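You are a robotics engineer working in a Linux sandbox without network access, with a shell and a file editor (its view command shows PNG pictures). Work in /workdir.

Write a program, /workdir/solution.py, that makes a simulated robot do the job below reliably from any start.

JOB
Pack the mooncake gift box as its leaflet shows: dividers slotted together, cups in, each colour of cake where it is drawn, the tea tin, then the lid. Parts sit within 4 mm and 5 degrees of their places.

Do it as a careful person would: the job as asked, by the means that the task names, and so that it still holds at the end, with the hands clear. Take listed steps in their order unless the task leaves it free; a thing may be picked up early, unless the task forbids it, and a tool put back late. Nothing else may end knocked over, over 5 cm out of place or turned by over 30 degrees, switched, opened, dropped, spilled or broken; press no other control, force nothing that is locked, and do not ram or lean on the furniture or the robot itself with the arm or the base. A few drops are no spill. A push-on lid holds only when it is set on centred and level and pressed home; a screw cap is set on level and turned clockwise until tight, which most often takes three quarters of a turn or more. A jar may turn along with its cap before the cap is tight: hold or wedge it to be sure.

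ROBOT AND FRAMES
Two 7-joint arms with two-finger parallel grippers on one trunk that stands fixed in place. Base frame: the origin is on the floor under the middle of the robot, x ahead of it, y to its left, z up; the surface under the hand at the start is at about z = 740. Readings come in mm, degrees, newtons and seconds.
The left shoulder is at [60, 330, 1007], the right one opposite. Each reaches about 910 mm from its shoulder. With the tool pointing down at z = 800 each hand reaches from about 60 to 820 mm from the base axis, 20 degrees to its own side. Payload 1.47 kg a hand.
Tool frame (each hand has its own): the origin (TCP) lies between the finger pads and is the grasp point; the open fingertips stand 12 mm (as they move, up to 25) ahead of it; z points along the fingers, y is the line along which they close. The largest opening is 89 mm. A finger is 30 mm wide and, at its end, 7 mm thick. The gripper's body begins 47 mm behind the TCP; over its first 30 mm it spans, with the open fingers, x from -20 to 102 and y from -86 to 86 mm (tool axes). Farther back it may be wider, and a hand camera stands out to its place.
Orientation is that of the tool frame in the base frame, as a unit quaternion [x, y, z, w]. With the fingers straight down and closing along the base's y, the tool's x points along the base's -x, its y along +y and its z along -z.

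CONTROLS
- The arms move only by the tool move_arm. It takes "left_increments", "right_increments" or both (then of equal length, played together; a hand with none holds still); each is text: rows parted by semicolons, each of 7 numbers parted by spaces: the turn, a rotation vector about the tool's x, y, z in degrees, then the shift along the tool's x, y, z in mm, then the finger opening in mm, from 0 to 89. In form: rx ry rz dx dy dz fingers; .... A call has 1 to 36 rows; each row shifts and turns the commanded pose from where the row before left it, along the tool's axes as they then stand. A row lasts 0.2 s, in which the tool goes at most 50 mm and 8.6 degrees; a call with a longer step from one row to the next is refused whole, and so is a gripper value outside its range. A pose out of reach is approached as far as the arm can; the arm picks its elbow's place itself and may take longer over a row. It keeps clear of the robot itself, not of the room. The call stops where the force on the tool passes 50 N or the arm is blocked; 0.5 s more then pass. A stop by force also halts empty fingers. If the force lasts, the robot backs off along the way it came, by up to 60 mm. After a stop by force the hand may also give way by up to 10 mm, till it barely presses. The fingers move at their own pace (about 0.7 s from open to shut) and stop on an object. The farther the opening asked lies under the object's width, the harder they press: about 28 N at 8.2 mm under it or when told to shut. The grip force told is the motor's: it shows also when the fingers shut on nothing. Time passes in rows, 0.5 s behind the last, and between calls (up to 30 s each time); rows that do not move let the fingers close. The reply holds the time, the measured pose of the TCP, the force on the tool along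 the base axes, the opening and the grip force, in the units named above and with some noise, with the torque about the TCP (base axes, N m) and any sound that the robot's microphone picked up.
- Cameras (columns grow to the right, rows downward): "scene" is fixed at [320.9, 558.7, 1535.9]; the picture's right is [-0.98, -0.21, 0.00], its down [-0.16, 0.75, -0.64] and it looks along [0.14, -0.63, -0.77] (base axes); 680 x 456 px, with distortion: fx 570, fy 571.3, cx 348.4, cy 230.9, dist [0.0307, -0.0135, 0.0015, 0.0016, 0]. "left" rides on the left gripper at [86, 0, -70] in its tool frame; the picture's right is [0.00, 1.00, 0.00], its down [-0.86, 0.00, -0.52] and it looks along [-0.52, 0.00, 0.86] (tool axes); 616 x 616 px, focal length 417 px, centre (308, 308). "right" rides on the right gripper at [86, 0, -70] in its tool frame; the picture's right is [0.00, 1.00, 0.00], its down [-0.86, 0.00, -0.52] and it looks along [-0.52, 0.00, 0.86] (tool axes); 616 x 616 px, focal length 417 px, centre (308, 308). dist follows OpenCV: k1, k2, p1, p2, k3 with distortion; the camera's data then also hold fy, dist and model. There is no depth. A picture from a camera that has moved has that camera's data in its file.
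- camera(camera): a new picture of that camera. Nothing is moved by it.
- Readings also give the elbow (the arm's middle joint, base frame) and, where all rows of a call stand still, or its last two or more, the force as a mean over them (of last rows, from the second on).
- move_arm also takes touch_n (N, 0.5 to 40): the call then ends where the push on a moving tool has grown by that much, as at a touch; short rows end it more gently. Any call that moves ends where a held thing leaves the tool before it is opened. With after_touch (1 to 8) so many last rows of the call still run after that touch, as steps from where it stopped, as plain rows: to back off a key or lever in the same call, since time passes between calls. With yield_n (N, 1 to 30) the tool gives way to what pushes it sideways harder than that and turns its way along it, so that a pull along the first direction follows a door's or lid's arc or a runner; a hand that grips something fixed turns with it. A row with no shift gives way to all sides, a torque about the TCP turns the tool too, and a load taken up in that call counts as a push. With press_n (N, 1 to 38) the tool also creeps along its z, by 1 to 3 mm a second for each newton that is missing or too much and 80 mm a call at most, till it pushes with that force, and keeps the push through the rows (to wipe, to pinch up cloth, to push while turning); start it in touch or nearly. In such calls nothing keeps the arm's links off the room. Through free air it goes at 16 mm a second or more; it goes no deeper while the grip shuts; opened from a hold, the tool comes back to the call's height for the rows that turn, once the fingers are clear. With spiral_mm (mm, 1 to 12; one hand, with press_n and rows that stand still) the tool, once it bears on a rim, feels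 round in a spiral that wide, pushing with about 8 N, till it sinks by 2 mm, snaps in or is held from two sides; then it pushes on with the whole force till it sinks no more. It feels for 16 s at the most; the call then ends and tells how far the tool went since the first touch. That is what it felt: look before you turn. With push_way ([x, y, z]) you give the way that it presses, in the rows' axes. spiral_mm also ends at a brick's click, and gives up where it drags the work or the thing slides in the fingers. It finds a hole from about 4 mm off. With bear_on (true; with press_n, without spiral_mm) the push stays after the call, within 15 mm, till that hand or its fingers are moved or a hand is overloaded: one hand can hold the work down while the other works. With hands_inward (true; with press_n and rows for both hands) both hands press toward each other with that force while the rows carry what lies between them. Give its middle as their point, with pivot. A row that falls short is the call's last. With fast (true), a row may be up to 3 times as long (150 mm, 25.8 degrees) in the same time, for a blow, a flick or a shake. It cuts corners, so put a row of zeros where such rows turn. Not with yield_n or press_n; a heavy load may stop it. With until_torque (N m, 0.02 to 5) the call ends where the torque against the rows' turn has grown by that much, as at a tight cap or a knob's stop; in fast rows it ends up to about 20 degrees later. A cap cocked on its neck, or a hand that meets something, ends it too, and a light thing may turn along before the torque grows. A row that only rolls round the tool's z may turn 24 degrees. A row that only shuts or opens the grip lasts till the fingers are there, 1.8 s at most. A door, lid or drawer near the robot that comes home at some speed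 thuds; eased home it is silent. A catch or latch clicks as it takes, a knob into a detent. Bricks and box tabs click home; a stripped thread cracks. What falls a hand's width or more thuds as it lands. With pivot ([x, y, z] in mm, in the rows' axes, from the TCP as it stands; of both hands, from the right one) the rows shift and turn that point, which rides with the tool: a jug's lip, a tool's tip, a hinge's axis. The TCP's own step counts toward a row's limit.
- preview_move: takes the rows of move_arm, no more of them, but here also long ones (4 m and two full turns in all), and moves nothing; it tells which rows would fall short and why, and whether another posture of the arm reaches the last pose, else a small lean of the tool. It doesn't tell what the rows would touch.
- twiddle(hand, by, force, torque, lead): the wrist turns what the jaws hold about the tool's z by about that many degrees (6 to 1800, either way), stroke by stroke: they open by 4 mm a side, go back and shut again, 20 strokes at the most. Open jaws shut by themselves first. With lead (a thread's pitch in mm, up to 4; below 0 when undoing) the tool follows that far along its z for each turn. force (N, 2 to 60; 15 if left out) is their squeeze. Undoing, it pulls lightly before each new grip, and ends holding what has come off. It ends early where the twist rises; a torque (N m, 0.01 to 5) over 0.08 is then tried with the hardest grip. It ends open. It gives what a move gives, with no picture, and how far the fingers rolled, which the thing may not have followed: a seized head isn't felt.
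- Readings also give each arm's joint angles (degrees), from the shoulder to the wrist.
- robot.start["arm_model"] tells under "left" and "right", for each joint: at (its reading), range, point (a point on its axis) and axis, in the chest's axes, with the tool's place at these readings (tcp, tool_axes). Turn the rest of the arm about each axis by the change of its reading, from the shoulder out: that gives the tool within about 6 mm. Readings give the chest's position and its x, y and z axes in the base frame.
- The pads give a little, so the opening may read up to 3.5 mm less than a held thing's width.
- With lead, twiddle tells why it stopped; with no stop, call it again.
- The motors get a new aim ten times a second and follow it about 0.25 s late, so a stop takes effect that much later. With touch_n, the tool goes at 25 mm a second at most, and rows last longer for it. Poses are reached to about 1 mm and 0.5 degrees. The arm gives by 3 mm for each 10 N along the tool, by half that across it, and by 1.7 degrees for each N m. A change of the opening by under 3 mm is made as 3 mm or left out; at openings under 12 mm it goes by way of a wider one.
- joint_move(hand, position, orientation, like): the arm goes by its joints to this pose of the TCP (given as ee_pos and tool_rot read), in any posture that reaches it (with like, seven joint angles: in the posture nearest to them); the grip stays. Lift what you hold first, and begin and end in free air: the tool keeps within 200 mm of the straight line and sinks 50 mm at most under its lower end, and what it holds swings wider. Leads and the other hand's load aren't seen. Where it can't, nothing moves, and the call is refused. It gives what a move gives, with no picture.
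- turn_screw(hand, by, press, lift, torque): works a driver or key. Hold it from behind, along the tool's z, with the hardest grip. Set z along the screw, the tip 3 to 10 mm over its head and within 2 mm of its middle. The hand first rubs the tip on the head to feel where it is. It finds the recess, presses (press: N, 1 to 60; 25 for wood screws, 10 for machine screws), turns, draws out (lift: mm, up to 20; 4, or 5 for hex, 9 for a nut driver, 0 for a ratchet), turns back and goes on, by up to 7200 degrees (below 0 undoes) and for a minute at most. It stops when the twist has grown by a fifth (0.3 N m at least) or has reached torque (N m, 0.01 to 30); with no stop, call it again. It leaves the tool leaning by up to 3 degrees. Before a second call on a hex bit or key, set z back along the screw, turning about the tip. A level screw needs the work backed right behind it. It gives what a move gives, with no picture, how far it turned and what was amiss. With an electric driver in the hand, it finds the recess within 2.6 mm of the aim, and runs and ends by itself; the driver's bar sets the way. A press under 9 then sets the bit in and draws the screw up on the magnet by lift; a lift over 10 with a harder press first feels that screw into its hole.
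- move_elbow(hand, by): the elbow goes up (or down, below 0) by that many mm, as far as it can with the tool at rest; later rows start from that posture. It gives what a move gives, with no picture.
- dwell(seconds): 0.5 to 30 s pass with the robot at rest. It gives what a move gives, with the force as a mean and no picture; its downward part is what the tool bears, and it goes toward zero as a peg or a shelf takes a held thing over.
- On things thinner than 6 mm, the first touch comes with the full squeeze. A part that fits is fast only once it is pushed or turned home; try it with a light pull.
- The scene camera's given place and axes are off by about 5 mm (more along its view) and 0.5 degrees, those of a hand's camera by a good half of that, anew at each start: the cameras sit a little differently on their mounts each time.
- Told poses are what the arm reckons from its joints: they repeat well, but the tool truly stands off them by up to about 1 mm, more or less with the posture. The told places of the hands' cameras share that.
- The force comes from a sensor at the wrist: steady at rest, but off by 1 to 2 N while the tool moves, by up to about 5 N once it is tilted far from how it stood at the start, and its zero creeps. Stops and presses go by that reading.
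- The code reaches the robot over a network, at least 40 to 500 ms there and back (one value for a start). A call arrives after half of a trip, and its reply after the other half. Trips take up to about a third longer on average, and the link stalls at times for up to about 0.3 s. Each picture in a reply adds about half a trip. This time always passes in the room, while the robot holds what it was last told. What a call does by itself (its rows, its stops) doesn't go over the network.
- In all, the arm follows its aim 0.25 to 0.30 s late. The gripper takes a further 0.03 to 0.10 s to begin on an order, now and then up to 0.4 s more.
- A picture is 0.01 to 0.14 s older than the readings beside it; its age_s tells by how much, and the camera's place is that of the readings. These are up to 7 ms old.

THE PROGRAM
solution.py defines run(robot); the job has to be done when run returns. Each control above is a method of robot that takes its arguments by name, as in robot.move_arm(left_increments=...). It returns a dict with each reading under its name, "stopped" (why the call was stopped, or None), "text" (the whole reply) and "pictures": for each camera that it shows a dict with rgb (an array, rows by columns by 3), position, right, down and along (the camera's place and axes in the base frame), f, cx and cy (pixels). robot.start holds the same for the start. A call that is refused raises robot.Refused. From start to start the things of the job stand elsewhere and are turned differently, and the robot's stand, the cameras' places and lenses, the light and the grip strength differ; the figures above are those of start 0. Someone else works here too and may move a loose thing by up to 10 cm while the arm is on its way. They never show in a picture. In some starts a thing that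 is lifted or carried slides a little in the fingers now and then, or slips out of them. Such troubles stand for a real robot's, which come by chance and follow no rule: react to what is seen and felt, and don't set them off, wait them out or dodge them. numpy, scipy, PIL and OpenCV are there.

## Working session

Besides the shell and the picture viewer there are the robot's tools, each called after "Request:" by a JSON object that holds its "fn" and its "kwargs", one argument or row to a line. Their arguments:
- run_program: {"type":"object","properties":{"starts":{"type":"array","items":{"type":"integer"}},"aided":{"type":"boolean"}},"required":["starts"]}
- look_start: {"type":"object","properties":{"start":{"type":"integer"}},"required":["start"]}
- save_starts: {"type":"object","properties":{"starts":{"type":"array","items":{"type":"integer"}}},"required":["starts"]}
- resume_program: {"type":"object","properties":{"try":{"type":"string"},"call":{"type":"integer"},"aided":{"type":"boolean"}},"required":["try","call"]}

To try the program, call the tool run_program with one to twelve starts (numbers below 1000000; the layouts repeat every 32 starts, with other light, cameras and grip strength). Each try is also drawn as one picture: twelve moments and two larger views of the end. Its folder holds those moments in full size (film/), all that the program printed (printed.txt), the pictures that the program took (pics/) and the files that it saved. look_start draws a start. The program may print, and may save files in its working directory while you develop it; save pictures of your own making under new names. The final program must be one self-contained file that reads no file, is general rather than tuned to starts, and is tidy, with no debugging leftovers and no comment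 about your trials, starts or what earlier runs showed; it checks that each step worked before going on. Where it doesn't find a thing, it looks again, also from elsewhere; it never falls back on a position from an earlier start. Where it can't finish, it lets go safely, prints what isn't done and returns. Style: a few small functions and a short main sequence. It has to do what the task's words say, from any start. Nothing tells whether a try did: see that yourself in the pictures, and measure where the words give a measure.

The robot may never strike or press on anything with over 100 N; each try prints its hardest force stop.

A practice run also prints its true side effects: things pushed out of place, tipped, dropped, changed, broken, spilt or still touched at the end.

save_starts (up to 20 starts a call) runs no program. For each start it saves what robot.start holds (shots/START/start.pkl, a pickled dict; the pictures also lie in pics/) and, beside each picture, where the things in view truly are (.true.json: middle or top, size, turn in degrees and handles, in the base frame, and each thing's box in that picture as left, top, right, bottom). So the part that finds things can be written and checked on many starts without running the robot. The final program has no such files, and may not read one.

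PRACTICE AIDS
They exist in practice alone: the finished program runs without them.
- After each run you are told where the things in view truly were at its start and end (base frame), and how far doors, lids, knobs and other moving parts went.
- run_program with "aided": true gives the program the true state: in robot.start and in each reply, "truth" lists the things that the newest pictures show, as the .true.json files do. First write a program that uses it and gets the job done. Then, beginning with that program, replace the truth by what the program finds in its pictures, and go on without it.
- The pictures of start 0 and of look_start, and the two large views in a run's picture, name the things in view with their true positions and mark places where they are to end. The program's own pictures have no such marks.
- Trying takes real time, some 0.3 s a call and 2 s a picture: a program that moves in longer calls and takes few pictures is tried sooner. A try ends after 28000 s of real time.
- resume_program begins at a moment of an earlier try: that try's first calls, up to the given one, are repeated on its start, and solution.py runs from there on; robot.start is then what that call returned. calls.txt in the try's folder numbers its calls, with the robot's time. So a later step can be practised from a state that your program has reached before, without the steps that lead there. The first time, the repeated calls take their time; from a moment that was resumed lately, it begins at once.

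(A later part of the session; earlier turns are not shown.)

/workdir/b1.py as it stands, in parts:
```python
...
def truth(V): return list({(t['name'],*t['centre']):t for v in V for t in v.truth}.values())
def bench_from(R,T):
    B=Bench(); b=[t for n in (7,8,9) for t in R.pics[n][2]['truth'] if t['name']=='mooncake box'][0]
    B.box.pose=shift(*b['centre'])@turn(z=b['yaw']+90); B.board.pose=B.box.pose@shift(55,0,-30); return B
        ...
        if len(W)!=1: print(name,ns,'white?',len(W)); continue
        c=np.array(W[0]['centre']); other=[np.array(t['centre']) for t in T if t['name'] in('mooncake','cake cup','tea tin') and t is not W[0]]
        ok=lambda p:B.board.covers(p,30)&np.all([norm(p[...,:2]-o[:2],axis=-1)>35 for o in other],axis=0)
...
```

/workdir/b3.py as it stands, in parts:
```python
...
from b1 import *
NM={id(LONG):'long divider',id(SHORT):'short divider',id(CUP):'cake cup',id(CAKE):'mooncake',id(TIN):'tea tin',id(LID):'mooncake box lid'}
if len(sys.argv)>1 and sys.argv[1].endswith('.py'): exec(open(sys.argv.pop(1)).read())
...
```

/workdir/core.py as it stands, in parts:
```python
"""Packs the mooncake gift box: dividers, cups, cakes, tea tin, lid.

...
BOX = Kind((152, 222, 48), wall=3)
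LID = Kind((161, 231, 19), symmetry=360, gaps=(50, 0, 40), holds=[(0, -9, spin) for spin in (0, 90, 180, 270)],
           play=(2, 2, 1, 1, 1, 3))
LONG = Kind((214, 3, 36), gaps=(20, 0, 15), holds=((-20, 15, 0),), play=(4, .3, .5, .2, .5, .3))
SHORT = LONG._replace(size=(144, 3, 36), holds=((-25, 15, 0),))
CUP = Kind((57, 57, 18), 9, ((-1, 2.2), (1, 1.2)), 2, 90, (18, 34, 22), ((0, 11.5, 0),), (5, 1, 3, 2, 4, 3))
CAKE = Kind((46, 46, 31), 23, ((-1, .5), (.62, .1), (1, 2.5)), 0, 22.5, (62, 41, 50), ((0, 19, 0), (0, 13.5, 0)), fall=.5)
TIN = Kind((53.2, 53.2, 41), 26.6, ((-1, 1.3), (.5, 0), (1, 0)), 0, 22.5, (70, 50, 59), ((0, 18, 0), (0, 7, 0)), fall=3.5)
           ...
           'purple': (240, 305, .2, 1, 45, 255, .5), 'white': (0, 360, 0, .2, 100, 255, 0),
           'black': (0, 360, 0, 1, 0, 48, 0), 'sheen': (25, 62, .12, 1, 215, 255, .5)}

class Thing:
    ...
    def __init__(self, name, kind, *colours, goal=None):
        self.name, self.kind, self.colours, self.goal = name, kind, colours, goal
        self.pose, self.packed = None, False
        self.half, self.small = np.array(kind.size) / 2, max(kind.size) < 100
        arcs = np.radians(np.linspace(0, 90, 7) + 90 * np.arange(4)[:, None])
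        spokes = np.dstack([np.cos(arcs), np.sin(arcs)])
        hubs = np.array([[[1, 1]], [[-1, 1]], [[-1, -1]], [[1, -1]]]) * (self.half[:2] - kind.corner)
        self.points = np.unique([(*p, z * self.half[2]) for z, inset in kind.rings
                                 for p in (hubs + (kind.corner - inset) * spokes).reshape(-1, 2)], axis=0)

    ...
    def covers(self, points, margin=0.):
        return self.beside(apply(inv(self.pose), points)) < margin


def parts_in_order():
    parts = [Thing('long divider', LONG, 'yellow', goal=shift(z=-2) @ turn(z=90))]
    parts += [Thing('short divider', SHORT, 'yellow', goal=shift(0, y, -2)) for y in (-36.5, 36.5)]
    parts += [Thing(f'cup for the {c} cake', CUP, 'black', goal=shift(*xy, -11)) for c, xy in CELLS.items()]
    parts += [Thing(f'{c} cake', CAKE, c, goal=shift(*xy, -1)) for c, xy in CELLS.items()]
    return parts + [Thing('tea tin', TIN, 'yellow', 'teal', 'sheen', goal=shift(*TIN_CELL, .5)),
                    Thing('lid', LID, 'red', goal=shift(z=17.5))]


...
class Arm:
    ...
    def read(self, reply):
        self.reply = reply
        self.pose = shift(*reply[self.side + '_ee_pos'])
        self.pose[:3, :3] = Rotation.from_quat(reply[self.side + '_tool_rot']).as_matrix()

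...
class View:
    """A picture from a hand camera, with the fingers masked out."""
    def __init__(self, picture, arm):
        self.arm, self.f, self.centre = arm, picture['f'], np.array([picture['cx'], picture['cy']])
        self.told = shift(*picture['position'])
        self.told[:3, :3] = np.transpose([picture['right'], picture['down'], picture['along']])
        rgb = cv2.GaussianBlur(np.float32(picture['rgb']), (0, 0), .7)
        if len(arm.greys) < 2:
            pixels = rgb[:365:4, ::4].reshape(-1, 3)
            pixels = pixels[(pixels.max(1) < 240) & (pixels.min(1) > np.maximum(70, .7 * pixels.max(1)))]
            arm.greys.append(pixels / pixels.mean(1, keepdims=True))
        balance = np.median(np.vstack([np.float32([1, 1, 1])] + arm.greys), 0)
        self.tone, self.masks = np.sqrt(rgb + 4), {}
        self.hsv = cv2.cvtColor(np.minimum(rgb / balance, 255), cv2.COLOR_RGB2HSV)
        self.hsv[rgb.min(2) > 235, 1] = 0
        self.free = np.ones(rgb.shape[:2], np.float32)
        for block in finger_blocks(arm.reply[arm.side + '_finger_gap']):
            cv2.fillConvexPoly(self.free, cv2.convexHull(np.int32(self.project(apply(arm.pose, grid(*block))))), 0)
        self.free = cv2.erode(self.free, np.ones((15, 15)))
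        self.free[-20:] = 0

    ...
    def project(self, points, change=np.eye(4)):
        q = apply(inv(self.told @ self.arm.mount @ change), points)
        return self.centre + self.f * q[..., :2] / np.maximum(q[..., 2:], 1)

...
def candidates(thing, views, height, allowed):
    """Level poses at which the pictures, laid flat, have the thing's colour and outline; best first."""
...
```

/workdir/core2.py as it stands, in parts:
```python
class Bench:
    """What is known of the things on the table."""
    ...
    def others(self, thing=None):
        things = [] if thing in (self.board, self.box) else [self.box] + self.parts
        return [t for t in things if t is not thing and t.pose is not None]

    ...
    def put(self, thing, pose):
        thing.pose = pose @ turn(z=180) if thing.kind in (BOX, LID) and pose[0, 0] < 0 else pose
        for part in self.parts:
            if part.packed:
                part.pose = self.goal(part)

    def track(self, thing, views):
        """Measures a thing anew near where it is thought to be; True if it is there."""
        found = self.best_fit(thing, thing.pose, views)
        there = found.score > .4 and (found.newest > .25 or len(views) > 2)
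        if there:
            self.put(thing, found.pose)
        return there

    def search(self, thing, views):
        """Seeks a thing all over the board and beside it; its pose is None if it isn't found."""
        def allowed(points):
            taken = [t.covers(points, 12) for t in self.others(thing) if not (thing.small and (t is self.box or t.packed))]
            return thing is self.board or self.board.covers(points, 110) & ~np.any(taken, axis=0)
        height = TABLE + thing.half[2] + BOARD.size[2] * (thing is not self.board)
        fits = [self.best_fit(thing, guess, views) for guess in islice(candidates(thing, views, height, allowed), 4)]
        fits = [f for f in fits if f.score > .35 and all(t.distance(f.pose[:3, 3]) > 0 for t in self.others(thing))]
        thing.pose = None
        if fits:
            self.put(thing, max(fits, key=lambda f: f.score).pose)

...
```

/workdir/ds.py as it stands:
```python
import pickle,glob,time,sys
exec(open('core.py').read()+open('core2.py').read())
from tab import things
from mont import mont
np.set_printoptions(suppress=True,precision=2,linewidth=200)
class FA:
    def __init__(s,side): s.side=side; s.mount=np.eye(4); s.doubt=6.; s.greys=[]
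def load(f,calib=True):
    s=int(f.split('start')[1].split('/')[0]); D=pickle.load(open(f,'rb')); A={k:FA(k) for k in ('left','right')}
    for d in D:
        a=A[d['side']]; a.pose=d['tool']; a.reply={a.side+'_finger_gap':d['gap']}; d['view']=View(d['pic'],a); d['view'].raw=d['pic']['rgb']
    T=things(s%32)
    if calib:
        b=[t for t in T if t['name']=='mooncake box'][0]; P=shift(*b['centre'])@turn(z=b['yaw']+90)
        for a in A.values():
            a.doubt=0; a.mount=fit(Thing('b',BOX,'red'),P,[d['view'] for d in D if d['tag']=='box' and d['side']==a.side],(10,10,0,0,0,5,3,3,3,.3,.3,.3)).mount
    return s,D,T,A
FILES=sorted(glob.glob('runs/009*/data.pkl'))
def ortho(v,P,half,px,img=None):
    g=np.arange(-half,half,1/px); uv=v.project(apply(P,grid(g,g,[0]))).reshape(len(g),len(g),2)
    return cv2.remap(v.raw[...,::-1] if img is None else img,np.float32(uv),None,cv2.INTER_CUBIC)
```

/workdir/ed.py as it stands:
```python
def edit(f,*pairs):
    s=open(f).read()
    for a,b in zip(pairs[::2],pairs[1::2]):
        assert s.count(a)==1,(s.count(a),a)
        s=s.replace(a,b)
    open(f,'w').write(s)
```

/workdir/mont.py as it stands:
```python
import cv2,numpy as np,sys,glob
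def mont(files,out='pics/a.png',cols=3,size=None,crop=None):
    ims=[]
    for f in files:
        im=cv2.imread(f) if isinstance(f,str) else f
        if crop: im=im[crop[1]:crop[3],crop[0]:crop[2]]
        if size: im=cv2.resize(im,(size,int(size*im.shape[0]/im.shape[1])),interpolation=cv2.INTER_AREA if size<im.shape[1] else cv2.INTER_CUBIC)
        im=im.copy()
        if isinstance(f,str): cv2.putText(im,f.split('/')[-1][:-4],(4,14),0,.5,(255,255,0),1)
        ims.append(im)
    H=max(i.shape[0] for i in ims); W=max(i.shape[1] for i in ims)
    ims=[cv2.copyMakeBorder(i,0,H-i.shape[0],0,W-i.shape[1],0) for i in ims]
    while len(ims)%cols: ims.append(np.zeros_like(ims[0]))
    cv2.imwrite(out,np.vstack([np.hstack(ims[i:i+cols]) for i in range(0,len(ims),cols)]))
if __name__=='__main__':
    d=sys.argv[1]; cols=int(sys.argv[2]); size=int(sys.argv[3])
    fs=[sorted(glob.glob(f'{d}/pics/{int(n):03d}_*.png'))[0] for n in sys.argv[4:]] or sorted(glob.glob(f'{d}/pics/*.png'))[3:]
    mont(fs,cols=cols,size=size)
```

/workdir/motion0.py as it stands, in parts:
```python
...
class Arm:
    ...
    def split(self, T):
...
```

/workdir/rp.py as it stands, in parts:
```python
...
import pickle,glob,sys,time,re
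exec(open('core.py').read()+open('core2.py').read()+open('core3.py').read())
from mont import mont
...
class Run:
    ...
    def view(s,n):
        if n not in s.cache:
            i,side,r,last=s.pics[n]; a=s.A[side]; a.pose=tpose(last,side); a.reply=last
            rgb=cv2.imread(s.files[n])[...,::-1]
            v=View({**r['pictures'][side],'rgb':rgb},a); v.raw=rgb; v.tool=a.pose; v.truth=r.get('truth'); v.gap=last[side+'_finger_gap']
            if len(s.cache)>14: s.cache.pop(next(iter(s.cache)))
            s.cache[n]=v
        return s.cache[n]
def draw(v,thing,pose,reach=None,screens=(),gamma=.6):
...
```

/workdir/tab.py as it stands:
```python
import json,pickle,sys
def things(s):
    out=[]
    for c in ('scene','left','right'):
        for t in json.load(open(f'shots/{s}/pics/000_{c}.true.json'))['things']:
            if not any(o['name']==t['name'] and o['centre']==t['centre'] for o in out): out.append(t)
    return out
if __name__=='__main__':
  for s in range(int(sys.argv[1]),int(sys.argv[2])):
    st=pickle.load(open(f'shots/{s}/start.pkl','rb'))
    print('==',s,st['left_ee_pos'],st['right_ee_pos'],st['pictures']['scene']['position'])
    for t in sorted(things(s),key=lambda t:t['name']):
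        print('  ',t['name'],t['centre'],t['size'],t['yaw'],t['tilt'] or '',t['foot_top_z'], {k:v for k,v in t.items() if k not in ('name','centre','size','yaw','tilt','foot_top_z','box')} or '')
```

```bash
cd /workdir && python3 - <<'E'
from ed import edit
edit('core.py',"'black': (0, 360, 0, 1, 0, 48, 0)","'black': (0, 360, 0, 1, 0, 27, 0)")
edit('core2.py',
'''        """Seeks a thing all over the board and beside it; its pose is None if it isn't found."""
        def allowed(points):
            taken = [t.covers(points, 12) for t in self.others(thing) if not (thing.small and (t is self.box or t.packed))]
            return thing is self.board or self.board.covers(points, 110) & ~np.any(taken, axis=0)
''','''        """Seeks a thing all over the board and around where it was last; its pose is None if it isn't found."""
        def allowed(points):
            taken = [t.covers(points, 12) for t in self.others(thing) if not (thing.small and (t is self.box or t.packed))]
            near = norm(points - thing.last, axis=-1) < 140
            return thing is self.board or (self.board.covers(points, 30) | near) & ~np.any(taken, axis=0)
''',
"islice(candidates(thing, views, height, allowed), 4)]","islice(candidates(thing, views, height, allowed), 5)]",
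"        thing.pose = None\n        if fits:","        if fits:",
"        for part in self.parts:\n            if part.packed:","        thing.last = pose[:3, 3]\n        for part in self.parts:\n            if part.packed:",
"there = found.score > .4 and (found.newest > .25 or len(views) > 2)","there = found.score > .35 and (found.newest > .22 or len(views) > 2)")
edit('core.py',"self.pose, self.packed = None, False","self.pose, self.last, self.packed = None, np.zeros(3), False")
E
cat > b4.py <<'E'
"""Whole first survey against the truth."""
from b1 import *
NM={id(LONG):'long divider',id(SHORT):'short divider',id(CUP):'cake cup',id(CAKE):'mooncake',id(TIN):'tea tin',id(LID):'mooncake box lid',id(BOX):'mooncake box'}
if len(sys.argv)>1 and sys.argv[1].endswith('.py'): exec(open(sys.argv.pop(1)).read())
ob=Bench.best_fit
def bf(s,*a):
    r=ob(s,*a); LOG.append(r); return r
Bench.best_fit=bf
for name in sys.argv[1:]:
    if name.startswith('009'):
        import ds; s,D,T,A=ds.load(f'runs/{name}/data.pkl'); V=[]
        for d in D[:4]:
            a=A[d['side']]; a.pose=d['tool']; a.reply={a.side+'_finger_gap':d['gap']}; V.append(View(d['pic'],a))
    else:
        R=Run(name); V=[R.view(n) for n in (3,4,5,6)]; T=truth(V+[R.view(7)])
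    B=Bench(); txt=[]; t0=time.time()
    for th in [B.board,B.box]+B.parts[-1:]+B.parts[:-1]:
        LOG=[]; B.search(th,V)
        if th.pose is None: txt.append(f'{th.name} MISSING {[round(f.score,2) for f in LOG]}'); continue
        if th is B.board: continue
        t=min([t for t in T if t['name']==NM[id(th.kind)]],key=lambda t:norm(t['centre']-th.pose[:3,3])); d=th.pose[:3,3]-t['centre']+[0,0,12.5*(th.kind is LID)]
        sc=max(f.score for f in LOG); k=np.argmax([f.score for f in LOG])
        if norm(d)>4 or sc<.55 or (k>0 and th.kind not in (CUP,SHORT)): txt.append(f'{th.name} {d} s{sc:.2f} k{k} tt{t["tilt"]}')
    print(name,round(time.time()-t0),'; '.join(txt).replace('cup for the ','cup/'),flush=True)
E
(python3 b4.py 009_start11 009_start13 009_start23 009_start4 009_start5 > o1.txt & python3 b4.py 009_start6 011_start0 011_start1 011_start2 011_start11 > o2.txt; wait); cat o1.txt o2.txt
```

```text
009_start11 18 long divider [-0.91 -0.06  0.  ] s0.89 k1 tt0
009_start13 18 
009_start23 18 cup/purple cake MISSING [np.float64(0.31), np.float64(0.23), np.float64(0.33), np.float64(0.31), np.float64(0.24)]
009_start4 18 
009_start5 18 long divider [ 0.25 -1.01  0.  ] s0.84 k1 tt0
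009_start6 18 
011_start0 18 
011_start1 18 cup/purple cake MISSING [np.float64(0.25), np.float64(0.21), np.float64(0.25), np.float64(0.24), np.float64(0.26)]; white cake [ 0.05 -0.27  0.5 ] s0.43 k0 tt0
011_start2 18 white cake [2.   0.41 0.5 ] s0.42 k0 tt0
011_start11 19 cup/purple cake [-1.79 -0.19  2.  ] s0.52 k0 tt20
```

```bash
cd /workdir && mkv(){ cat > $1 <<E
_m=View.mask
def mask(self,colours):
    if colours!=('black',): return _m(self,colours)
    h,s,v=cv2.split(self.hsv)
    if colours not in self.masks: self.masks[colours]=np.float32($2)
    return self.masks[colours]
View.mask=mask
E
}
RS="011_start0 011_start1 011_start2 011_start11"
mkv v1.py "np.clip((48-v)/32,0,1)"; mkv v2.py ".6*(v<26)+.4*(v<50)"
for i in 1 2; do (python3 b3.py v$i.py cup $RS; python3 b4.py v$i.py 009_start23 011_start1 011_start11) > o$i.txt & done; wait; cat o1.txt o2.txt; python3 tab.py 23 24 | grep cup
```

```text
cake cup in            n= 29 xy 0.84/1.8 z +0.0/0.0 tilt 0.0/0 yaw 0.7 score 0.82/0.72 newest 0.67 011_start0:67 011_start0:34
cake cup lean          n=  1 xy 0.57/0.6 z +0.6/0.6 tilt 1.5/1 yaw 0.3 score 0.73/0.73 newest 0.76 011_start11:61 011_start11:61
cake cup out           n= 24 xy 0.69/1.6 z +0.0/0.0 tilt 0.0/0 yaw 0.6 score 0.83/0.70 newest 0.74 011_start1:34 011_start1:40
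009_start23 20 cup/purple cake [-9.31 13.01  5.64] s0.35 k0 tt16
011_start1 19 cup/purple cake MISSING [np.float64(0.25), np.float64(0.22), np.float64(0.23), np.float64(0.28), np.float64(0.24)]; white cake [ 0.05 -0.27  0.5 ] s0.43 k0 tt0
011_start11 20 
cake cup in            n= 29 xy 0.84/1.8 z +0.0/0.0 tilt 0.0/0 yaw 0.7 score 0.80/0.70 newest 0.63 011_start0:67 011_start11:48
cake cup lean          n=  1 xy 0.59/0.6 z +0.7/0.7 tilt 1.7/2 yaw 0.4 score 0.75/0.75 newest 0.74 011_start11:61 011_start11:61
cake cup out           n= 24 xy 0.69/1.6 z +0.0/0.0 tilt 0.0/0 yaw 0.6 score 0.83/0.67 newest 0.71 011_start1:34 011_start1:40
009_start23 20 cup/purple cake MISSING [np.float64(0.25), np.float64(0.25), np.float64(0.32), np.float64(0.26), np.float64(0.24)]
011_start1 19 cup/purple cake MISSING [np.float64(0.28), np.float64(0.26), np.float64(0.22), np.float64(0.28), np.float64(0.25)]; white cake [ 0.05 -0.27  0.5 ] s0.43 k0 tt0
011_start11 20 
   cake cup [730.0, -31.0, 761.0] [57.0, 57.0, 18.0] 88.0  [752.0, 770.0] 
   cake cup [728.0, -157.0, 761.0] [57.0, 57.0, 18.0] -89.0  [752.0, 770.0] 
   cake cup [713.0, -236.0, 761.0] [57.0, 57.0, 18.0] -93.0  [752.0, 770.0] 
   cake cup [711.0, -363.0, 761.0] [57.0, 57.0, 18.0] 10.0  [752.0, 770.0] 
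   cake cup [737.0, -482.0, 759.0] [57.0, 57.0, 18.0] 11.0 16 [740.0, 777.0] 
```

```bash
cd /workdir && cat > t10.py <<'E'
from b1 import *
import ds
ims=[]
R=Run('011_start1'); V1=[R.view(n) for n in (3,4,5,6)]
s,D,T,A=ds.load('runs/009_start23/data.pkl'); V2=[]
for d in D[:4]:
    a=A[d['side']]; a.pose=d['tool']; a.reply={a.side+'_finger_gap':d['gap']}; V2.append(View(d['pic'],a)); V2[-1].raw=d['pic']['rgb']
for V,c in ((V1,(763,-374,758)),(V2,(737,-482,759))):
    for v in V:
        u=v.project(np.array([c]))[0]; print(u); u=np.int32(u).clip(70,545); im=draw(v,None,None,gamma=.8)
        ims.append(cv2.resize(im[u[1]-70:u[1]+70,u[0]-70:u[0]+70],(330,330),interpolation=cv2.INTER_CUBIC))
mont(ims,cols=4)
E
python3 t10.py
```

```text
[419.78 522.14]
[402.64 593.02]
[78.66  1.05]
[139.2  267.49]
[386.79 621.27]
[399.34 561.3 ]
[  66.68 -207.78]
[140.96 162.13]
```

View /workdir/pics/a.png

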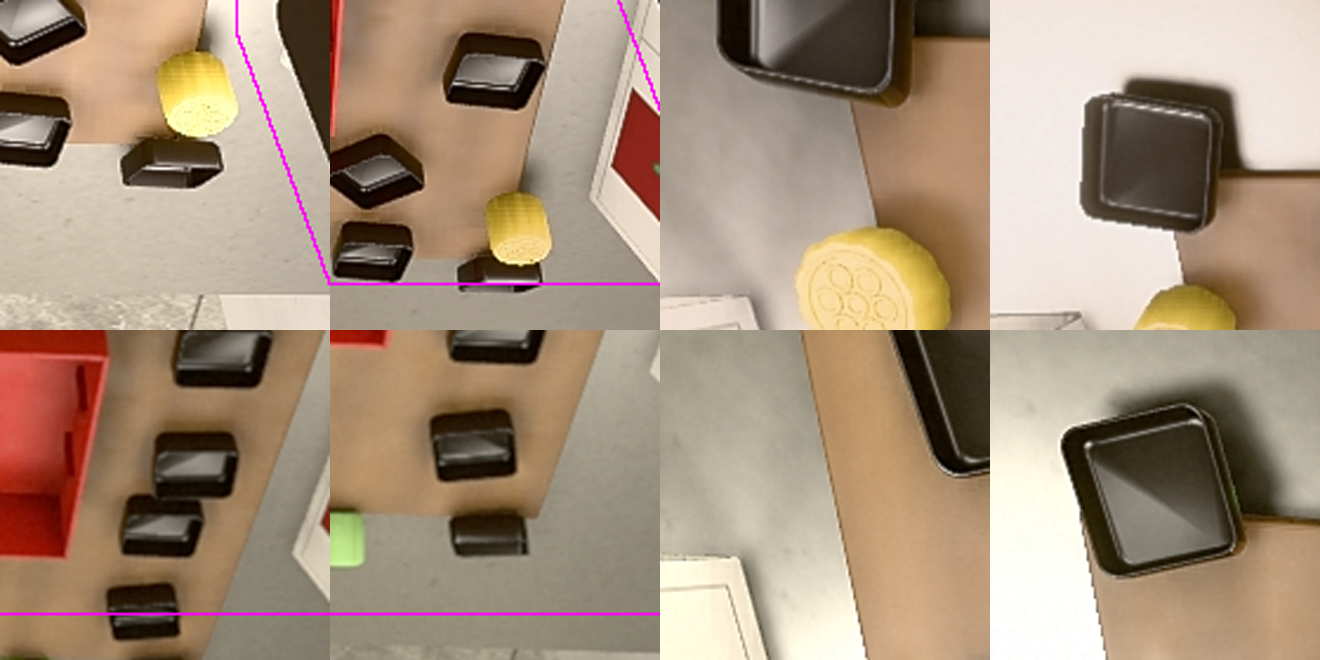

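```bash
cd /workdir && mkv(){ cat > $1 <<E
_m=View.mask
def mask(self,colours):
    if colours!=('black',): return _m(self,colours)
    h,s,v=cv2.split(self.hsv)
    if colours not in self.masks: self.masks[colours]=np.float32($2)
    return self.masks[colours]
View.mask=mask
E
}
RS="011_start0 011_start1 011_start2 011_start11"
mkv v1.py "v<.33*cv2.blur(v,(121,121))"; mkv v2.py "v<.4*cv2.blur(v,(61,61))"
for i in 1 2; do (python3 b3.py v$i.py cup $RS; python3 b4.py v$i.py 009_start23 011_start1 011_start11 009_start5) > o$i.txt & done; wait; cat o1.txt o2.txt
```

```text
cake cup in            n= 29 xy 0.84/1.8 z +0.0/0.0 tilt 0.0/0 yaw 0.7 score 0.83/0.74 newest 0.75 011_start0:67 011_start11:64
cake cup lean          n=  1 xy 0.61/0.6 z +0.6/0.6 tilt 1.6/2 yaw 0.3 score 0.73/0.73 newest 0.82 011_start11:61 011_start11:61
cake cup out           n= 24 xy 0.69/1.6 z +0.0/0.0 tilt 0.0/0 yaw 0.6 score 0.82/0.64 newest 0.68 011_start1:34 011_start1:40
009_start23 20 cup/purple cake MISSING [np.float64(0.32), np.float64(0.25), np.float64(0.26), np.float64(0.26), np.float64(0.25)]
011_start1 21 cup/purple cake MISSING [np.float64(0.33), np.float64(0.34), np.float64(0.29), np.float64(0.26), np.float64(0.25)]; white cake [ 0.05 -0.27  0.5 ] s0.43 k0 tt0
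011_start11 22 cup/purple cake [-1.81 -0.06  2.  ] s0.55 k0 tt20
009_start5 21 long divider [ 0.25 -1.01  0.  ] s0.84 k1 tt0
cake cup in            n= 29 xy 0.84/1.8 z +0.0/0.0 tilt 0.0/0 yaw 0.7 score 0.82/0.74 newest 0.71 011_start0:67 011_start2:42
cake cup lean          n=  1 xy 0.62/0.6 z +0.7/0.7 tilt 1.7/2 yaw 0.4 score 0.72/0.72 newest 0.81 011_start11:61 011_start11:61
cake cup out           n= 24 xy 0.70/1.6 z +0.0/0.0 tilt 0.0/0 yaw 0.6 score 0.82/0.61 newest 0.59 011_start1:34 011_start1:40
009_start23 21 cup/purple cake MISSING [np.float64(0.34), np.float64(0.23), np.float64(0.25), np.float64(0.24), np.float64(0.25)]
011_start1 21 cup/purple cake [  2.02 -10.39  -6.98] s0.46 k3 tt17; white cake [ 0.05 -0.27  0.5 ] s0.43 k0 tt0
011_start11 23 cup/purple cake [-1.83 -0.17  2.  ] s0.54 k0 tt20
009_start5 21 long divider [ 0.25 -1.01  0.  ] s0.84 k1 tt0
```

```bash
cd /workdir && cat core.py
```

```text
"""Packs the mooncake gift box: dividers, cups, cakes, tea tin, lid.

Things are found by fitting their known shapes to the hand cameras' pictures. Each part is then moved
until a fresh look shows it in its place. Poses are 4x4 matrices; units are mm, degrees and newtons.
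"""
from collections import namedtuple
from itertools import islice, product

import cv2
import numpy as np
from numpy.linalg import inv, norm
from scipy import ndimage
from scipy.spatial.transform import Rotation


class Trouble(Exception):
    """A step did not work; look again before going on."""


# ---------------------------------------------------------------- geometry

def shift(x=0., y=0., z=0.):
    pose = np.eye(4)
    pose[:3, 3] = x, y, z
    return pose


def turn(x=0., y=0., z=0.):
    pose = np.eye(4)
    pose[:3, :3] = cv2.Rodrigues(np.radians([float(x), y, z]))[0]
    return pose


def angles(pose):
    return np.degrees(cv2.Rodrigues(pose[:3, :3])[0][:, 0])


def tilt_and_yaw(pose):
    """Splits a pose's turn into a tilt about the base's x and y, and a yaw about its own z."""
    axis = np.array([-pose[1, 2], pose[0, 2]])
    tilt = axis * np.degrees(np.arccos(np.clip(pose[2, 2], -1, 1))) / max(norm(axis), 1e-9)
    upright = turn(*-tilt) @ pose
    return tilt, np.degrees(np.arctan2(upright[1, 0], upright[0, 0]))


def apply(pose, points):
    return points @ pose[:3, :3].T + pose[:3, 3]


def grid(*axes):
    return np.stack(np.meshgrid(*axes, indexing='ij'), -1).reshape(-1, len(axes))


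DOWN = turn(y=180)

# ---------------------------------------------------------------- the kit

TABLE = 740.

Kind = namedtuple('Kind', [
    'size',
    'corner',    # radius of the footprint's corners
    'rings',     # of the outline: height from -1 to 1, inset
    'wall',      # thickness, if it is hollow
    'symmetry',  # the turn that leaves it the same
    'gaps',      # finger openings: to come in, to hold, to let go
    'holds',     # of the fingertips: along the part, depth under its top, spin
    'play',      # how far it may shift and turn in the fingers, about its own axes
    'fall',      # height from which it is let go
], defaults=(0, ((-1, 0), (1, 0)), 0, 180, (), (), (5, .5, 4, 1, 5, 0), 0))
BOARD = Kind((340, 740, 12))
BOX = Kind((152, 222, 48), wall=3)
LID = Kind((161, 231, 19), symmetry=360, gaps=(50, 0, 40), holds=[(0, -9, spin) for spin in (0, 90, 180, 270)],
           play=(2, 2, 1, 1, 1, 3))
LONG = Kind((214, 3, 36), gaps=(20, 0, 15), holds=((-20, 15, 0),), play=(4, .3, .5, .2, .5, .3))
SHORT = LONG._replace(size=(144, 3, 36), holds=((-25, 15, 0),))
CUP = Kind((57, 57, 18), 9, ((-1, 2.2), (1, 1.2)), 2, 90, (18, 34, 22), ((0, 11.5, 0),), (5, 1, 3, 2, 4, 3))
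CAKE = Kind((46, 46, 31), 23, ((-1, .5), (.62, .1), (1, 2.5)), 0, 22.5, (62, 41, 50), ((0, 19, 0), (0, 13.5, 0)), fall=.5)
TIN = Kind((53.2, 53.2, 41), 26.6, ((-1, 1.3), (.5, 0), (1, 0)), 0, 22.5, (70, 50, 59), ((0, 18, 0), (0, 7, 0)), fall=3.5)

# The leaflet's plan, about the box's middle: x away from the emblem, y to the left.
CELLS = {'yellow': (37.25, -73), 'pink': (37.25, 0), 'green': (37.25, 73),
         'white': (-37.25, -73), 'purple': (-37.25, 73)}
TIN_CELL = (-37.25, 0)

# hue range, saturation range, value range, share of brightness to ignore at edges
COLOURS = {'wood': (13, 36, .18, .75, 45, 255, .5), 'red': (-12, 12, .48, 1, 40, 255, 1),
           'yellow': (37, 62, .33, 1, 70, 255, .5), 'teal': (62, 185, .2, 1, 22, 255, .5),
           'green': (66, 125, .24, 1, 50, 255, .5), 'pink': (-45, -8, .15, .62, 70, 255, .5),
           'purple': (240, 305, .2, 1, 45, 255, .5), 'white': (0, 360, 0, .2, 100, 255, 0),
           'black': (0, 360, 0, 1, 0, 27, 0), 'sheen': (25, 62, .12, 1, 215, 255, .5)}


class Thing:
    """A rounded block about its middle; goal is its place in the packed box."""

    def __init__(self, name, kind, *colours, goal=None):
        self.name, self.kind, self.colours, self.goal = name, kind, colours, goal
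        self.pose, self.last, self.packed = None, np.zeros(3), False
        self.half, self.small = np.array(kind.size) / 2, max(kind.size) < 100
        arcs = np.radians(np.linspace(0, 90, 7) + 90 * np.arange(4)[:, None])
        spokes = np.dstack([np.cos(arcs), np.sin(arcs)])
        hubs = np.array([[[1, 1]], [[-1, 1]], [[-1, -1]], [[1, -1]]]) * (self.half[:2] - kind.corner)
        self.points = np.unique([(*p, z * self.half[2]) for z, inset in kind.rings
                                 for p in (hubs + (kind.corner - inset) * spokes).reshape(-1, 2)], axis=0)

    def beside(self, points):
        """Distance outside the footprint, for points in the thing's own frame."""
        q = np.abs(points[..., :2]) - self.half[:2] + self.kind.corner
        return norm(np.maximum(q, 0), axis=-1) + np.minimum(q.max(-1), 0) - self.kind.corner

    def distance(self, points, pose=None):
        """Distance of points in the base frame from the thing; below zero inside it."""
        points = apply(inv(self.pose if pose is None else pose), points)
        side, z = self.beside(points), points[..., 2]
        over = np.abs(z) - self.half[2]
        solid = np.hypot(np.maximum(side, 0), np.maximum(over, 0)) + np.minimum(np.maximum(side, over), 0)
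        if not self.kind.wall:
            return solid
        return np.maximum(solid, np.minimum(-side, z + self.half[2]) - self.kind.wall)

    def covers(self, points, margin=0.):
        return self.beside(apply(inv(self.pose), points)) < margin


def parts_in_order():
    parts = [Thing('long divider', LONG, 'yellow', goal=shift(z=-2) @ turn(z=90))]
    parts += [Thing('short divider', SHORT, 'yellow', goal=shift(0, y, -2)) for y in (-36.5, 36.5)]
    parts += [Thing(f'cup for the {c} cake', CUP, 'black', goal=shift(*xy, -11)) for c, xy in CELLS.items()]
    parts += [Thing(f'{c} cake', CAKE, c, goal=shift(*xy, -1)) for c, xy in CELLS.items()]
    return parts + [Thing('tea tin', TIN, 'yellow', 'teal', 'sheen', goal=shift(*TIN_CELL, .5)),
                    Thing('lid', LID, 'red', goal=shift(z=17.5))]


# ---------------------------------------------------------------- the hands

def tip(gap):
    """How far the fingertips stand ahead of the TCP."""
    return np.interp(gap, [0, 15, 30, 46, 57, 70, 89], [24, 24.8, 24.4, 22.6, 20.7, 17.7, 12])


def finger_blocks(gap):
    """Both fingers as blocks (x, y and z ranges in the tool frame): pad, its back, linkage."""
    pad, end = gap / 2, tip(gap)
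    return [block for s in (-1, 1) for block in (((-15, 15), (s * pad, s * (pad + 7)), (end - 42, end)),
                                                 ((-9, 9), (s * pad, s * (pad + 12.5)), (end - 45, end - 9)),
                                                 ((-15, 15), (s * pad, s * 86), (-50, end - 40)))]


def hand_points(gap):
    body = [((-25, 25), (-90, 90), (-77, -37)), ((-25, 108), (-38, 38), (-105, -40)), ((-65, 50), (-50, 50), (-230, -75))]
    return np.vstack([grid(*(np.linspace(a, b, int(abs(b - a) / spacing) + 2) for a, b in block))
                      for block, spacing in zip(finger_blocks(gap) + body, (5, 7, 18) * 2 + (25, 25, 40))])


class Arm:
    def __init__(self, robot, side):
        self.robot, self.side = robot, side
        self.sign = 1 if side == 'left' else -1
        self.shoulder = np.add(robot.start['chest position'], robot.start['arm_model'][side]['point'][0])
        self.rest = shift(400, 400 * self.sign, 1080) @ turn(z=-90 * self.sign) @ DOWN
        self.gap, self.parked = 89, False
        self.mount, self.doubt, self.greys = np.eye(4), 6., []
        self.read(robot.start)
        self.aim = self.pose

    def read(self, reply):
        self.reply = reply
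        self.pose = shift(*reply[self.side + '_ee_pos'])
        self.pose[:3, :3] = Rotation.from_quat(reply[self.side + '_tool_rot']).as_matrix()

    def posture(self, pose):
        """The wrist's bearing from the shoulder, its roll from there, and how far the arm is stretched."""
        up = -pose[:3, 2]
        wrist = pose[:3, 3] + 247 * up - self.shoulder
        bearing = np.degrees(np.arctan2(wrist[1], wrist[0]))
        roll = (tilt_and_yaw(pose @ DOWN)[1] - bearing) % 360
        return bearing, roll, np.hypot(norm(np.cross(wrist, up)) - 76, wrist @ up)

    def reaches(self, pose):
        _, roll, stretch = self.posture(pose)
        return 20 < roll < 340 and 200 < stretch < 632 and -pose[2, 2] > .7

    def coordinates(self, pose):
        """Position, tilt, and the yaw counted so that no way leads through the wrist's stop."""
        return np.r_[pose[:3, 3], tilt_and_yaw(pose @ DOWN)[0], sum(self.posture(pose)[:2])]

    def effort(self, start, end):
        way = self.coordinates(end) - self.coordinates(start)
        return norm(way[:3]) / 300 + norm(way[3:]) / 60

    def rows(self, poses, step):
        rows, last = [], self.aim
        for pose in poses:
            a, b = self.coordinates(last), self.coordinates(pose)
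            count = int(max(norm((b - a)[:3]) / step, norm((b - a)[3:]) / 7)) + 1
            for q in np.linspace(a, b, count + 1)[1:]:
                pose = shift(*q[:3]) @ turn(*q[3:5]) @ turn(z=q[5]) @ DOWN
                change, last = inv(last) @ pose, pose
                rows.append(' '.join(f'{v:.3f}' for v in (*angles(change), *change[:3, 3], self.gap)))
        return rows

    def move(self, *poses, gap=None, step=40, **options):
        """Goes through the poses. False if a touch ended it; Trouble if anything else did."""
        self.gap, self.parked = self.gap if gap is None else gap, False
        rows = self.rows(poses, step)
        for i in range(0, len(rows), 36):
            self.read(self.robot.move_arm(**{self.side + '_increments': ';'.join(rows[i:i + 36])}, **options))
            if self.reply['stopped']:
                break
        miss, stop = inv(poses[-1]) @ self.pose, self.reply['stopped']
        if not stop and norm(miss[:3, 3]) < 5:
            self.aim = poses[-1] @ shift(*.3 * miss[:3, 3]) @ turn(*.3 * angles(miss))
            return True
        self.aim = self.pose
        if stop and 'as was asked' in stop:
            return False
        raise Trouble(stop or f'the {self.side} arm fell short')

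    def travel(self, pose, **options):
        """Goes to a pose by a way that leads over the things on the table."""
        ends = [shift(z=max(0, TABLE + 105 + norm(tilt_and_yaw(p @ DOWN)[0]) - p[2, 3])) @ p for p in (self.aim, pose)]
        self.move(*ends, pose, **options)

    def settle(self, pose, **options):
        """Goes to a pose and corrects what is left over."""
        for _ in range(4):
            if not self.move(pose, **options):
                return False
            if norm((self.pose - pose)[:2, 3]) < .35:
                break
            self.aim = self.pose
        return True

    def grip(self, gap):
        self.gap = gap
        self.read(self.robot.move_arm(**{self.side + '_increments': ';'.join([f'0 0 0 0 0 0 {gap}'] * 3)}))

    def park(self):
        if not self.parked:
            if self.pose[2, 3] < TABLE + 180:
                self.move(shift(z=TABLE + 190 - self.aim[2, 3]) @ self.aim)
            self.read(self.robot.joint_move(hand=self.side, position=self.rest[:3, 3].tolist(),
                                            orientation=Rotation.from_matrix(self.rest[:3, :3]).as_quat().tolist(),
                                            like=[0, -10, 0, 110, 0, 80, 90]))
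            self.aim, self.parked = self.pose, True

    def look(self):
        return View(self.robot.camera(camera=self.side)['pictures'][self.side], self)


# ---------------------------------------------------------------- seeing

class View:
    """A picture from a hand camera, with the fingers masked out."""

    def __init__(self, picture, arm):
        self.arm, self.f, self.centre = arm, picture['f'], np.array([picture['cx'], picture['cy']])
        self.told = shift(*picture['position'])
        self.told[:3, :3] = np.transpose([picture['right'], picture['down'], picture['along']])
        rgb = cv2.GaussianBlur(np.float32(picture['rgb']), (0, 0), .7)
        if len(arm.greys) < 2:
            pixels = rgb[:365:4, ::4].reshape(-1, 3)
            pixels = pixels[(pixels.max(1) < 240) & (pixels.min(1) > np.maximum(70, .7 * pixels.max(1)))]
            arm.greys.append(pixels / pixels.mean(1, keepdims=True))
        balance = np.median(np.vstack([np.float32([1, 1, 1])] + arm.greys), 0)
        self.tone, self.masks = np.sqrt(rgb + 4), {}
        self.hsv = cv2.cvtColor(np.minimum(rgb / balance, 255), cv2.COLOR_RGB2HSV)
        self.hsv[rgb.min(2) > 235, 1] = 0
        self.free = np.ones(rgb.shape[:2], np.float32)
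        for block in finger_blocks(arm.reply[arm.side + '_finger_gap']):
            cv2.fillConvexPoly(self.free, cv2.convexHull(np.int32(self.project(apply(arm.pose, grid(*block))))), 0)
        self.free = cv2.erode(self.free, np.ones((15, 15)))
        self.free[-20:] = 0

    def eye(self):
        return (self.told @ self.arm.mount)[:3, 3]

    def project(self, points, change=np.eye(4)):
        q = apply(inv(self.told @ self.arm.mount @ change), points)
        return self.centre + self.f * q[..., :2] / np.maximum(q[..., 2:], 1)

    def mask(self, colours):
        if colours not in self.masks:
            h, s, v = cv2.split(self.hsv)
            self.masks[colours] = np.float32(np.any(
                [((h - h0) % 360 <= h1 - h0) & (s >= s0) & (s <= s1) & (v >= v0) & (v <= v1)
                 for h0, h1, s0, s1, v0, v1, _ in map(COLOURS.get, colours)], axis=0))
        return self.masks[colours]


def sample(image, pixels):
    return cv2.remap(image, np.float32(pixels), None, cv2.INTER_LINEAR)


def outline(thing, pose, view, change):
    """Points of the thing along its outline in a picture, with outward normals and weights."""
    pixels = view.project(apply(pose, thing.points), change)
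    a = cv2.convexHull(np.float32(pixels), returnPoints=False)[:, 0]
    b = np.roll(a, -1)
    length = norm(pixels[b] - pixels[a], axis=1) + 1e-6
    count = np.ceil(np.minimum(length, 900) ** .6 / 2).astype(int)
    side = np.repeat(np.arange(len(a)), count)
    share = np.concatenate([(np.arange(n) + .5) / n for n in count])[:, None]
    points = thing.points[a[side]] * (1 - share) + thing.points[b[side]] * share
    normals = (pixels[b] - pixels[a])[:, ::-1] * [1, -1] / length[:, None]
    return points, normals[side], np.minimum(length / count / 6, 1)[side]


def hidden(points, eye, screens):
    """Which of the points lie behind one of the screening things."""
    towards = (eye - points) / norm(eye - points, axis=1, keepdims=True)
    rays = points + np.arange(3, 110, 3.)[:, None, None] * towards
    return np.any([thing.distance(rays).min(0) < .5 for thing in screens] + [np.zeros(len(points))], axis=0)


Edges = namedtuple('Edges', 'points normals pixels trust weight')


def edges(thing, pose, view, change, reach, screens):
    """Looks across the outline, up to reach pixels, for where the thing's colour ends."""
    points, normals, weight = outline(thing, pose, view, change)
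    pixels = view.project(apply(pose, points), change)
    weight *= (sample(view.free, pixels[None])[0] > .99) & ~hidden(apply(pose, points), view.eye(), screens)
    t = np.arange(-int(reach) - 5, int(reach) + 6.)
    lines = pixels[:, None] + t[:, None] * normals[:, None]
    contrast = np.eye(3) - COLOURS[thing.colours[0]][-1] / 3
    slope = norm(np.gradient(sample(view.tone, lines), axis=1) @ contrast, axis=2)
    ending = ndimage.correlate1d(sample(view.mask(thing.colours), lines),
                                 np.array([1, 1, 1, .5, 0, -.5, -1, -1, -1]) / 3.5, axis=1)
    peak = (slope == ndimage.maximum_filter1d(slope, 3, axis=1)) & (abs(t) < t[-3]) & (sample(view.free, lines) > .99)
    worth = peak * np.sqrt(slope) * (np.maximum(ending, 0) + .2) * np.exp(-.5 * (t / (reach + 1)) ** 2)
    i, k = np.arange(len(points)), worth.argmax(1).clip(1, len(t) - 2)
    a, b, c = slope[i, k - 1], slope[i, k], slope[i, k + 1]
    offset = t[k] + np.clip((a - c) / np.minimum(2 * (a + c - 2 * b), -1e-6), -.5, .5)
    trust = peak[i, k] * np.minimum(b / .4, 1) * np.clip(1.5 * ending[i, k] + .3, 0, 1)
    return Edges(points, normals, pixels + offset[:, None] * normals, trust * weight, weight)


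Fit = namedtuple('Fit', 'score newest pose mount')


def fit(thing, guess, views, spread, screens=()):
    """Moves the thing from a guess until its outline meets the pictures' edges.

    spread says how far each unknown may go: the thing's shift and turn in its own frame, and then, if
    given, those of the camera on its mount. The scores are the shares of the outline that were met.
    """
    spread = np.r_[spread, np.zeros(12 - len(spread)), .5]
    loose, x = np.flatnonzero(spread), np.zeros(13)
    scales = np.array([view.f / norm(view.eye() - guess[:3, 3]) for view in views])

    def poses(x):
        return guess @ shift(*x[:3]) @ turn(*x[3:6]), shift(*x[6:9]) @ turn(*x[9:12])

    def misses(x):
        pose, change = poses(x)
        return np.concatenate([((view.project(apply(pose, e.points), change) - e.pixels) * e.normals).sum(1)
                               for view, e in zip(views, found)]) + x[12]

    for millimetres in (9, 9, 6, 4, 2.5, 1.5, 1, 1):
        pose, change = poses(x)
        reaches = np.maximum(scales * [max(millimetres, view.arm.doubt) for view in views], 2.5)
        found = [edges(thing, pose, view, change, reach, screens) for view, reach in zip(views, reaches)]
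        trust, counts = np.concatenate([e.trust for e in found]), [len(e.trust) for e in found]
        width, miss, step = np.repeat(reaches / 2, counts), misses(x), np.zeros(len(loose))
        slopes = np.array([misses(x + .01 * np.eye(13)[i]) - miss for i in loose]) / .01
        for _ in range(4):
            weight = trust / (2 * width * (1 + ((miss + step @ slopes) / width) ** 2)) ** 2
            step = -np.linalg.solve(slopes * weight @ slopes.T + np.diag(spread[loose] ** -2),
                                    slopes * weight @ miss + x[loose] / spread[loose] ** 2)
        x[loose] += step
    met = np.split(trust * np.exp(-.35 * (misses(x) / width) ** 2), np.cumsum(counts)[:-1])
    return Fit(sum(m.sum() for m in met) / max(sum(e.weight.sum() for e in found), 11 * len(views)),
               met[-1].sum() / max(found[-1].weight.sum(), 8), *poses(x))


def flatten(views, image, ground):
    """The mean over the views of image(view, pixels), laid over a grid of points."""
    pixels = [view.project(ground) for view in views]
    seen = [sample(view.free, p) for view, p in zip(views, pixels)]
    return sum(image(view, p) * s for view, p, s in zip(views, pixels, seen)) / (sum(seen) + .3)


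def bearings(image, faint):
    """The direction of an image's edges as a doubled angle, so that their sign doesn't matter."""
    slope = np.dot(np.dstack(np.gradient(image)), [1, 1j])
    return slope ** 2 / (abs(slope) ** 2 + faint ** 2)


def candidates(thing, views, height, allowed):
    """Level poses at which the pictures, laid flat, have the thing's colour and outline; best first."""
    xs, ys = np.arange(150, 1000, 4.), np.arange(-700, 700, 4.)
    ground = grid(xs, ys, [height]).reshape(len(xs), len(ys), 3)
    colour = flatten(views, lambda view, p: sample(view.mask(thing.colours), p), ground + [0, 0, thing.half[2] / 2])
    lines = flatten(views, lambda view, p: bearings(sample(view.tone, p).mean(2), .2), ground + [0, 0, thing.half[2]])
    span = 4. * np.arange(-int(norm(thing.half) / 4) - 6, int(norm(thing.half) / 4) + 7)
    yaws = [0] if thing.kind.symmetry < 90 else np.arange(0, min(thing.kind.symmetry, 180), 270 / thing.half.max())
    likeness = []
    for yaw in yaws:
        beside = thing.beside(apply(turn(z=-yaw), grid(span, span, [0]))).reshape(len(span), -1)
        zones = (beside > -16) & (beside < max(2 - thing.half.min(), -2)), (beside > 8) & (beside < 20)
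        inner, outer = (cv2.filter2D(colour, -1, zone / zone.sum()) for zone in zones)
        rim = bearings(beside, .2) * (abs(beside) < 4) / (abs(beside) < 4).sum()
        outlined = cv2.filter2D(lines.real, -1, rim.real) + cv2.filter2D(lines.imag, -1, rim.imag)
        likeness.append(inner - outer + 3 * inner * outlined)
    best = np.max(likeness, 0) * allowed(ground)
    while best.max() > .15:
        i, j = np.unravel_index(best.argmax(), best.shape)
        best[norm(ground - ground[i, j], axis=2) < 35] = 0
        yield shift(*ground[i, j]) @ turn(z=yaws[np.argmax([image[i, j] for image in likeness])])
```

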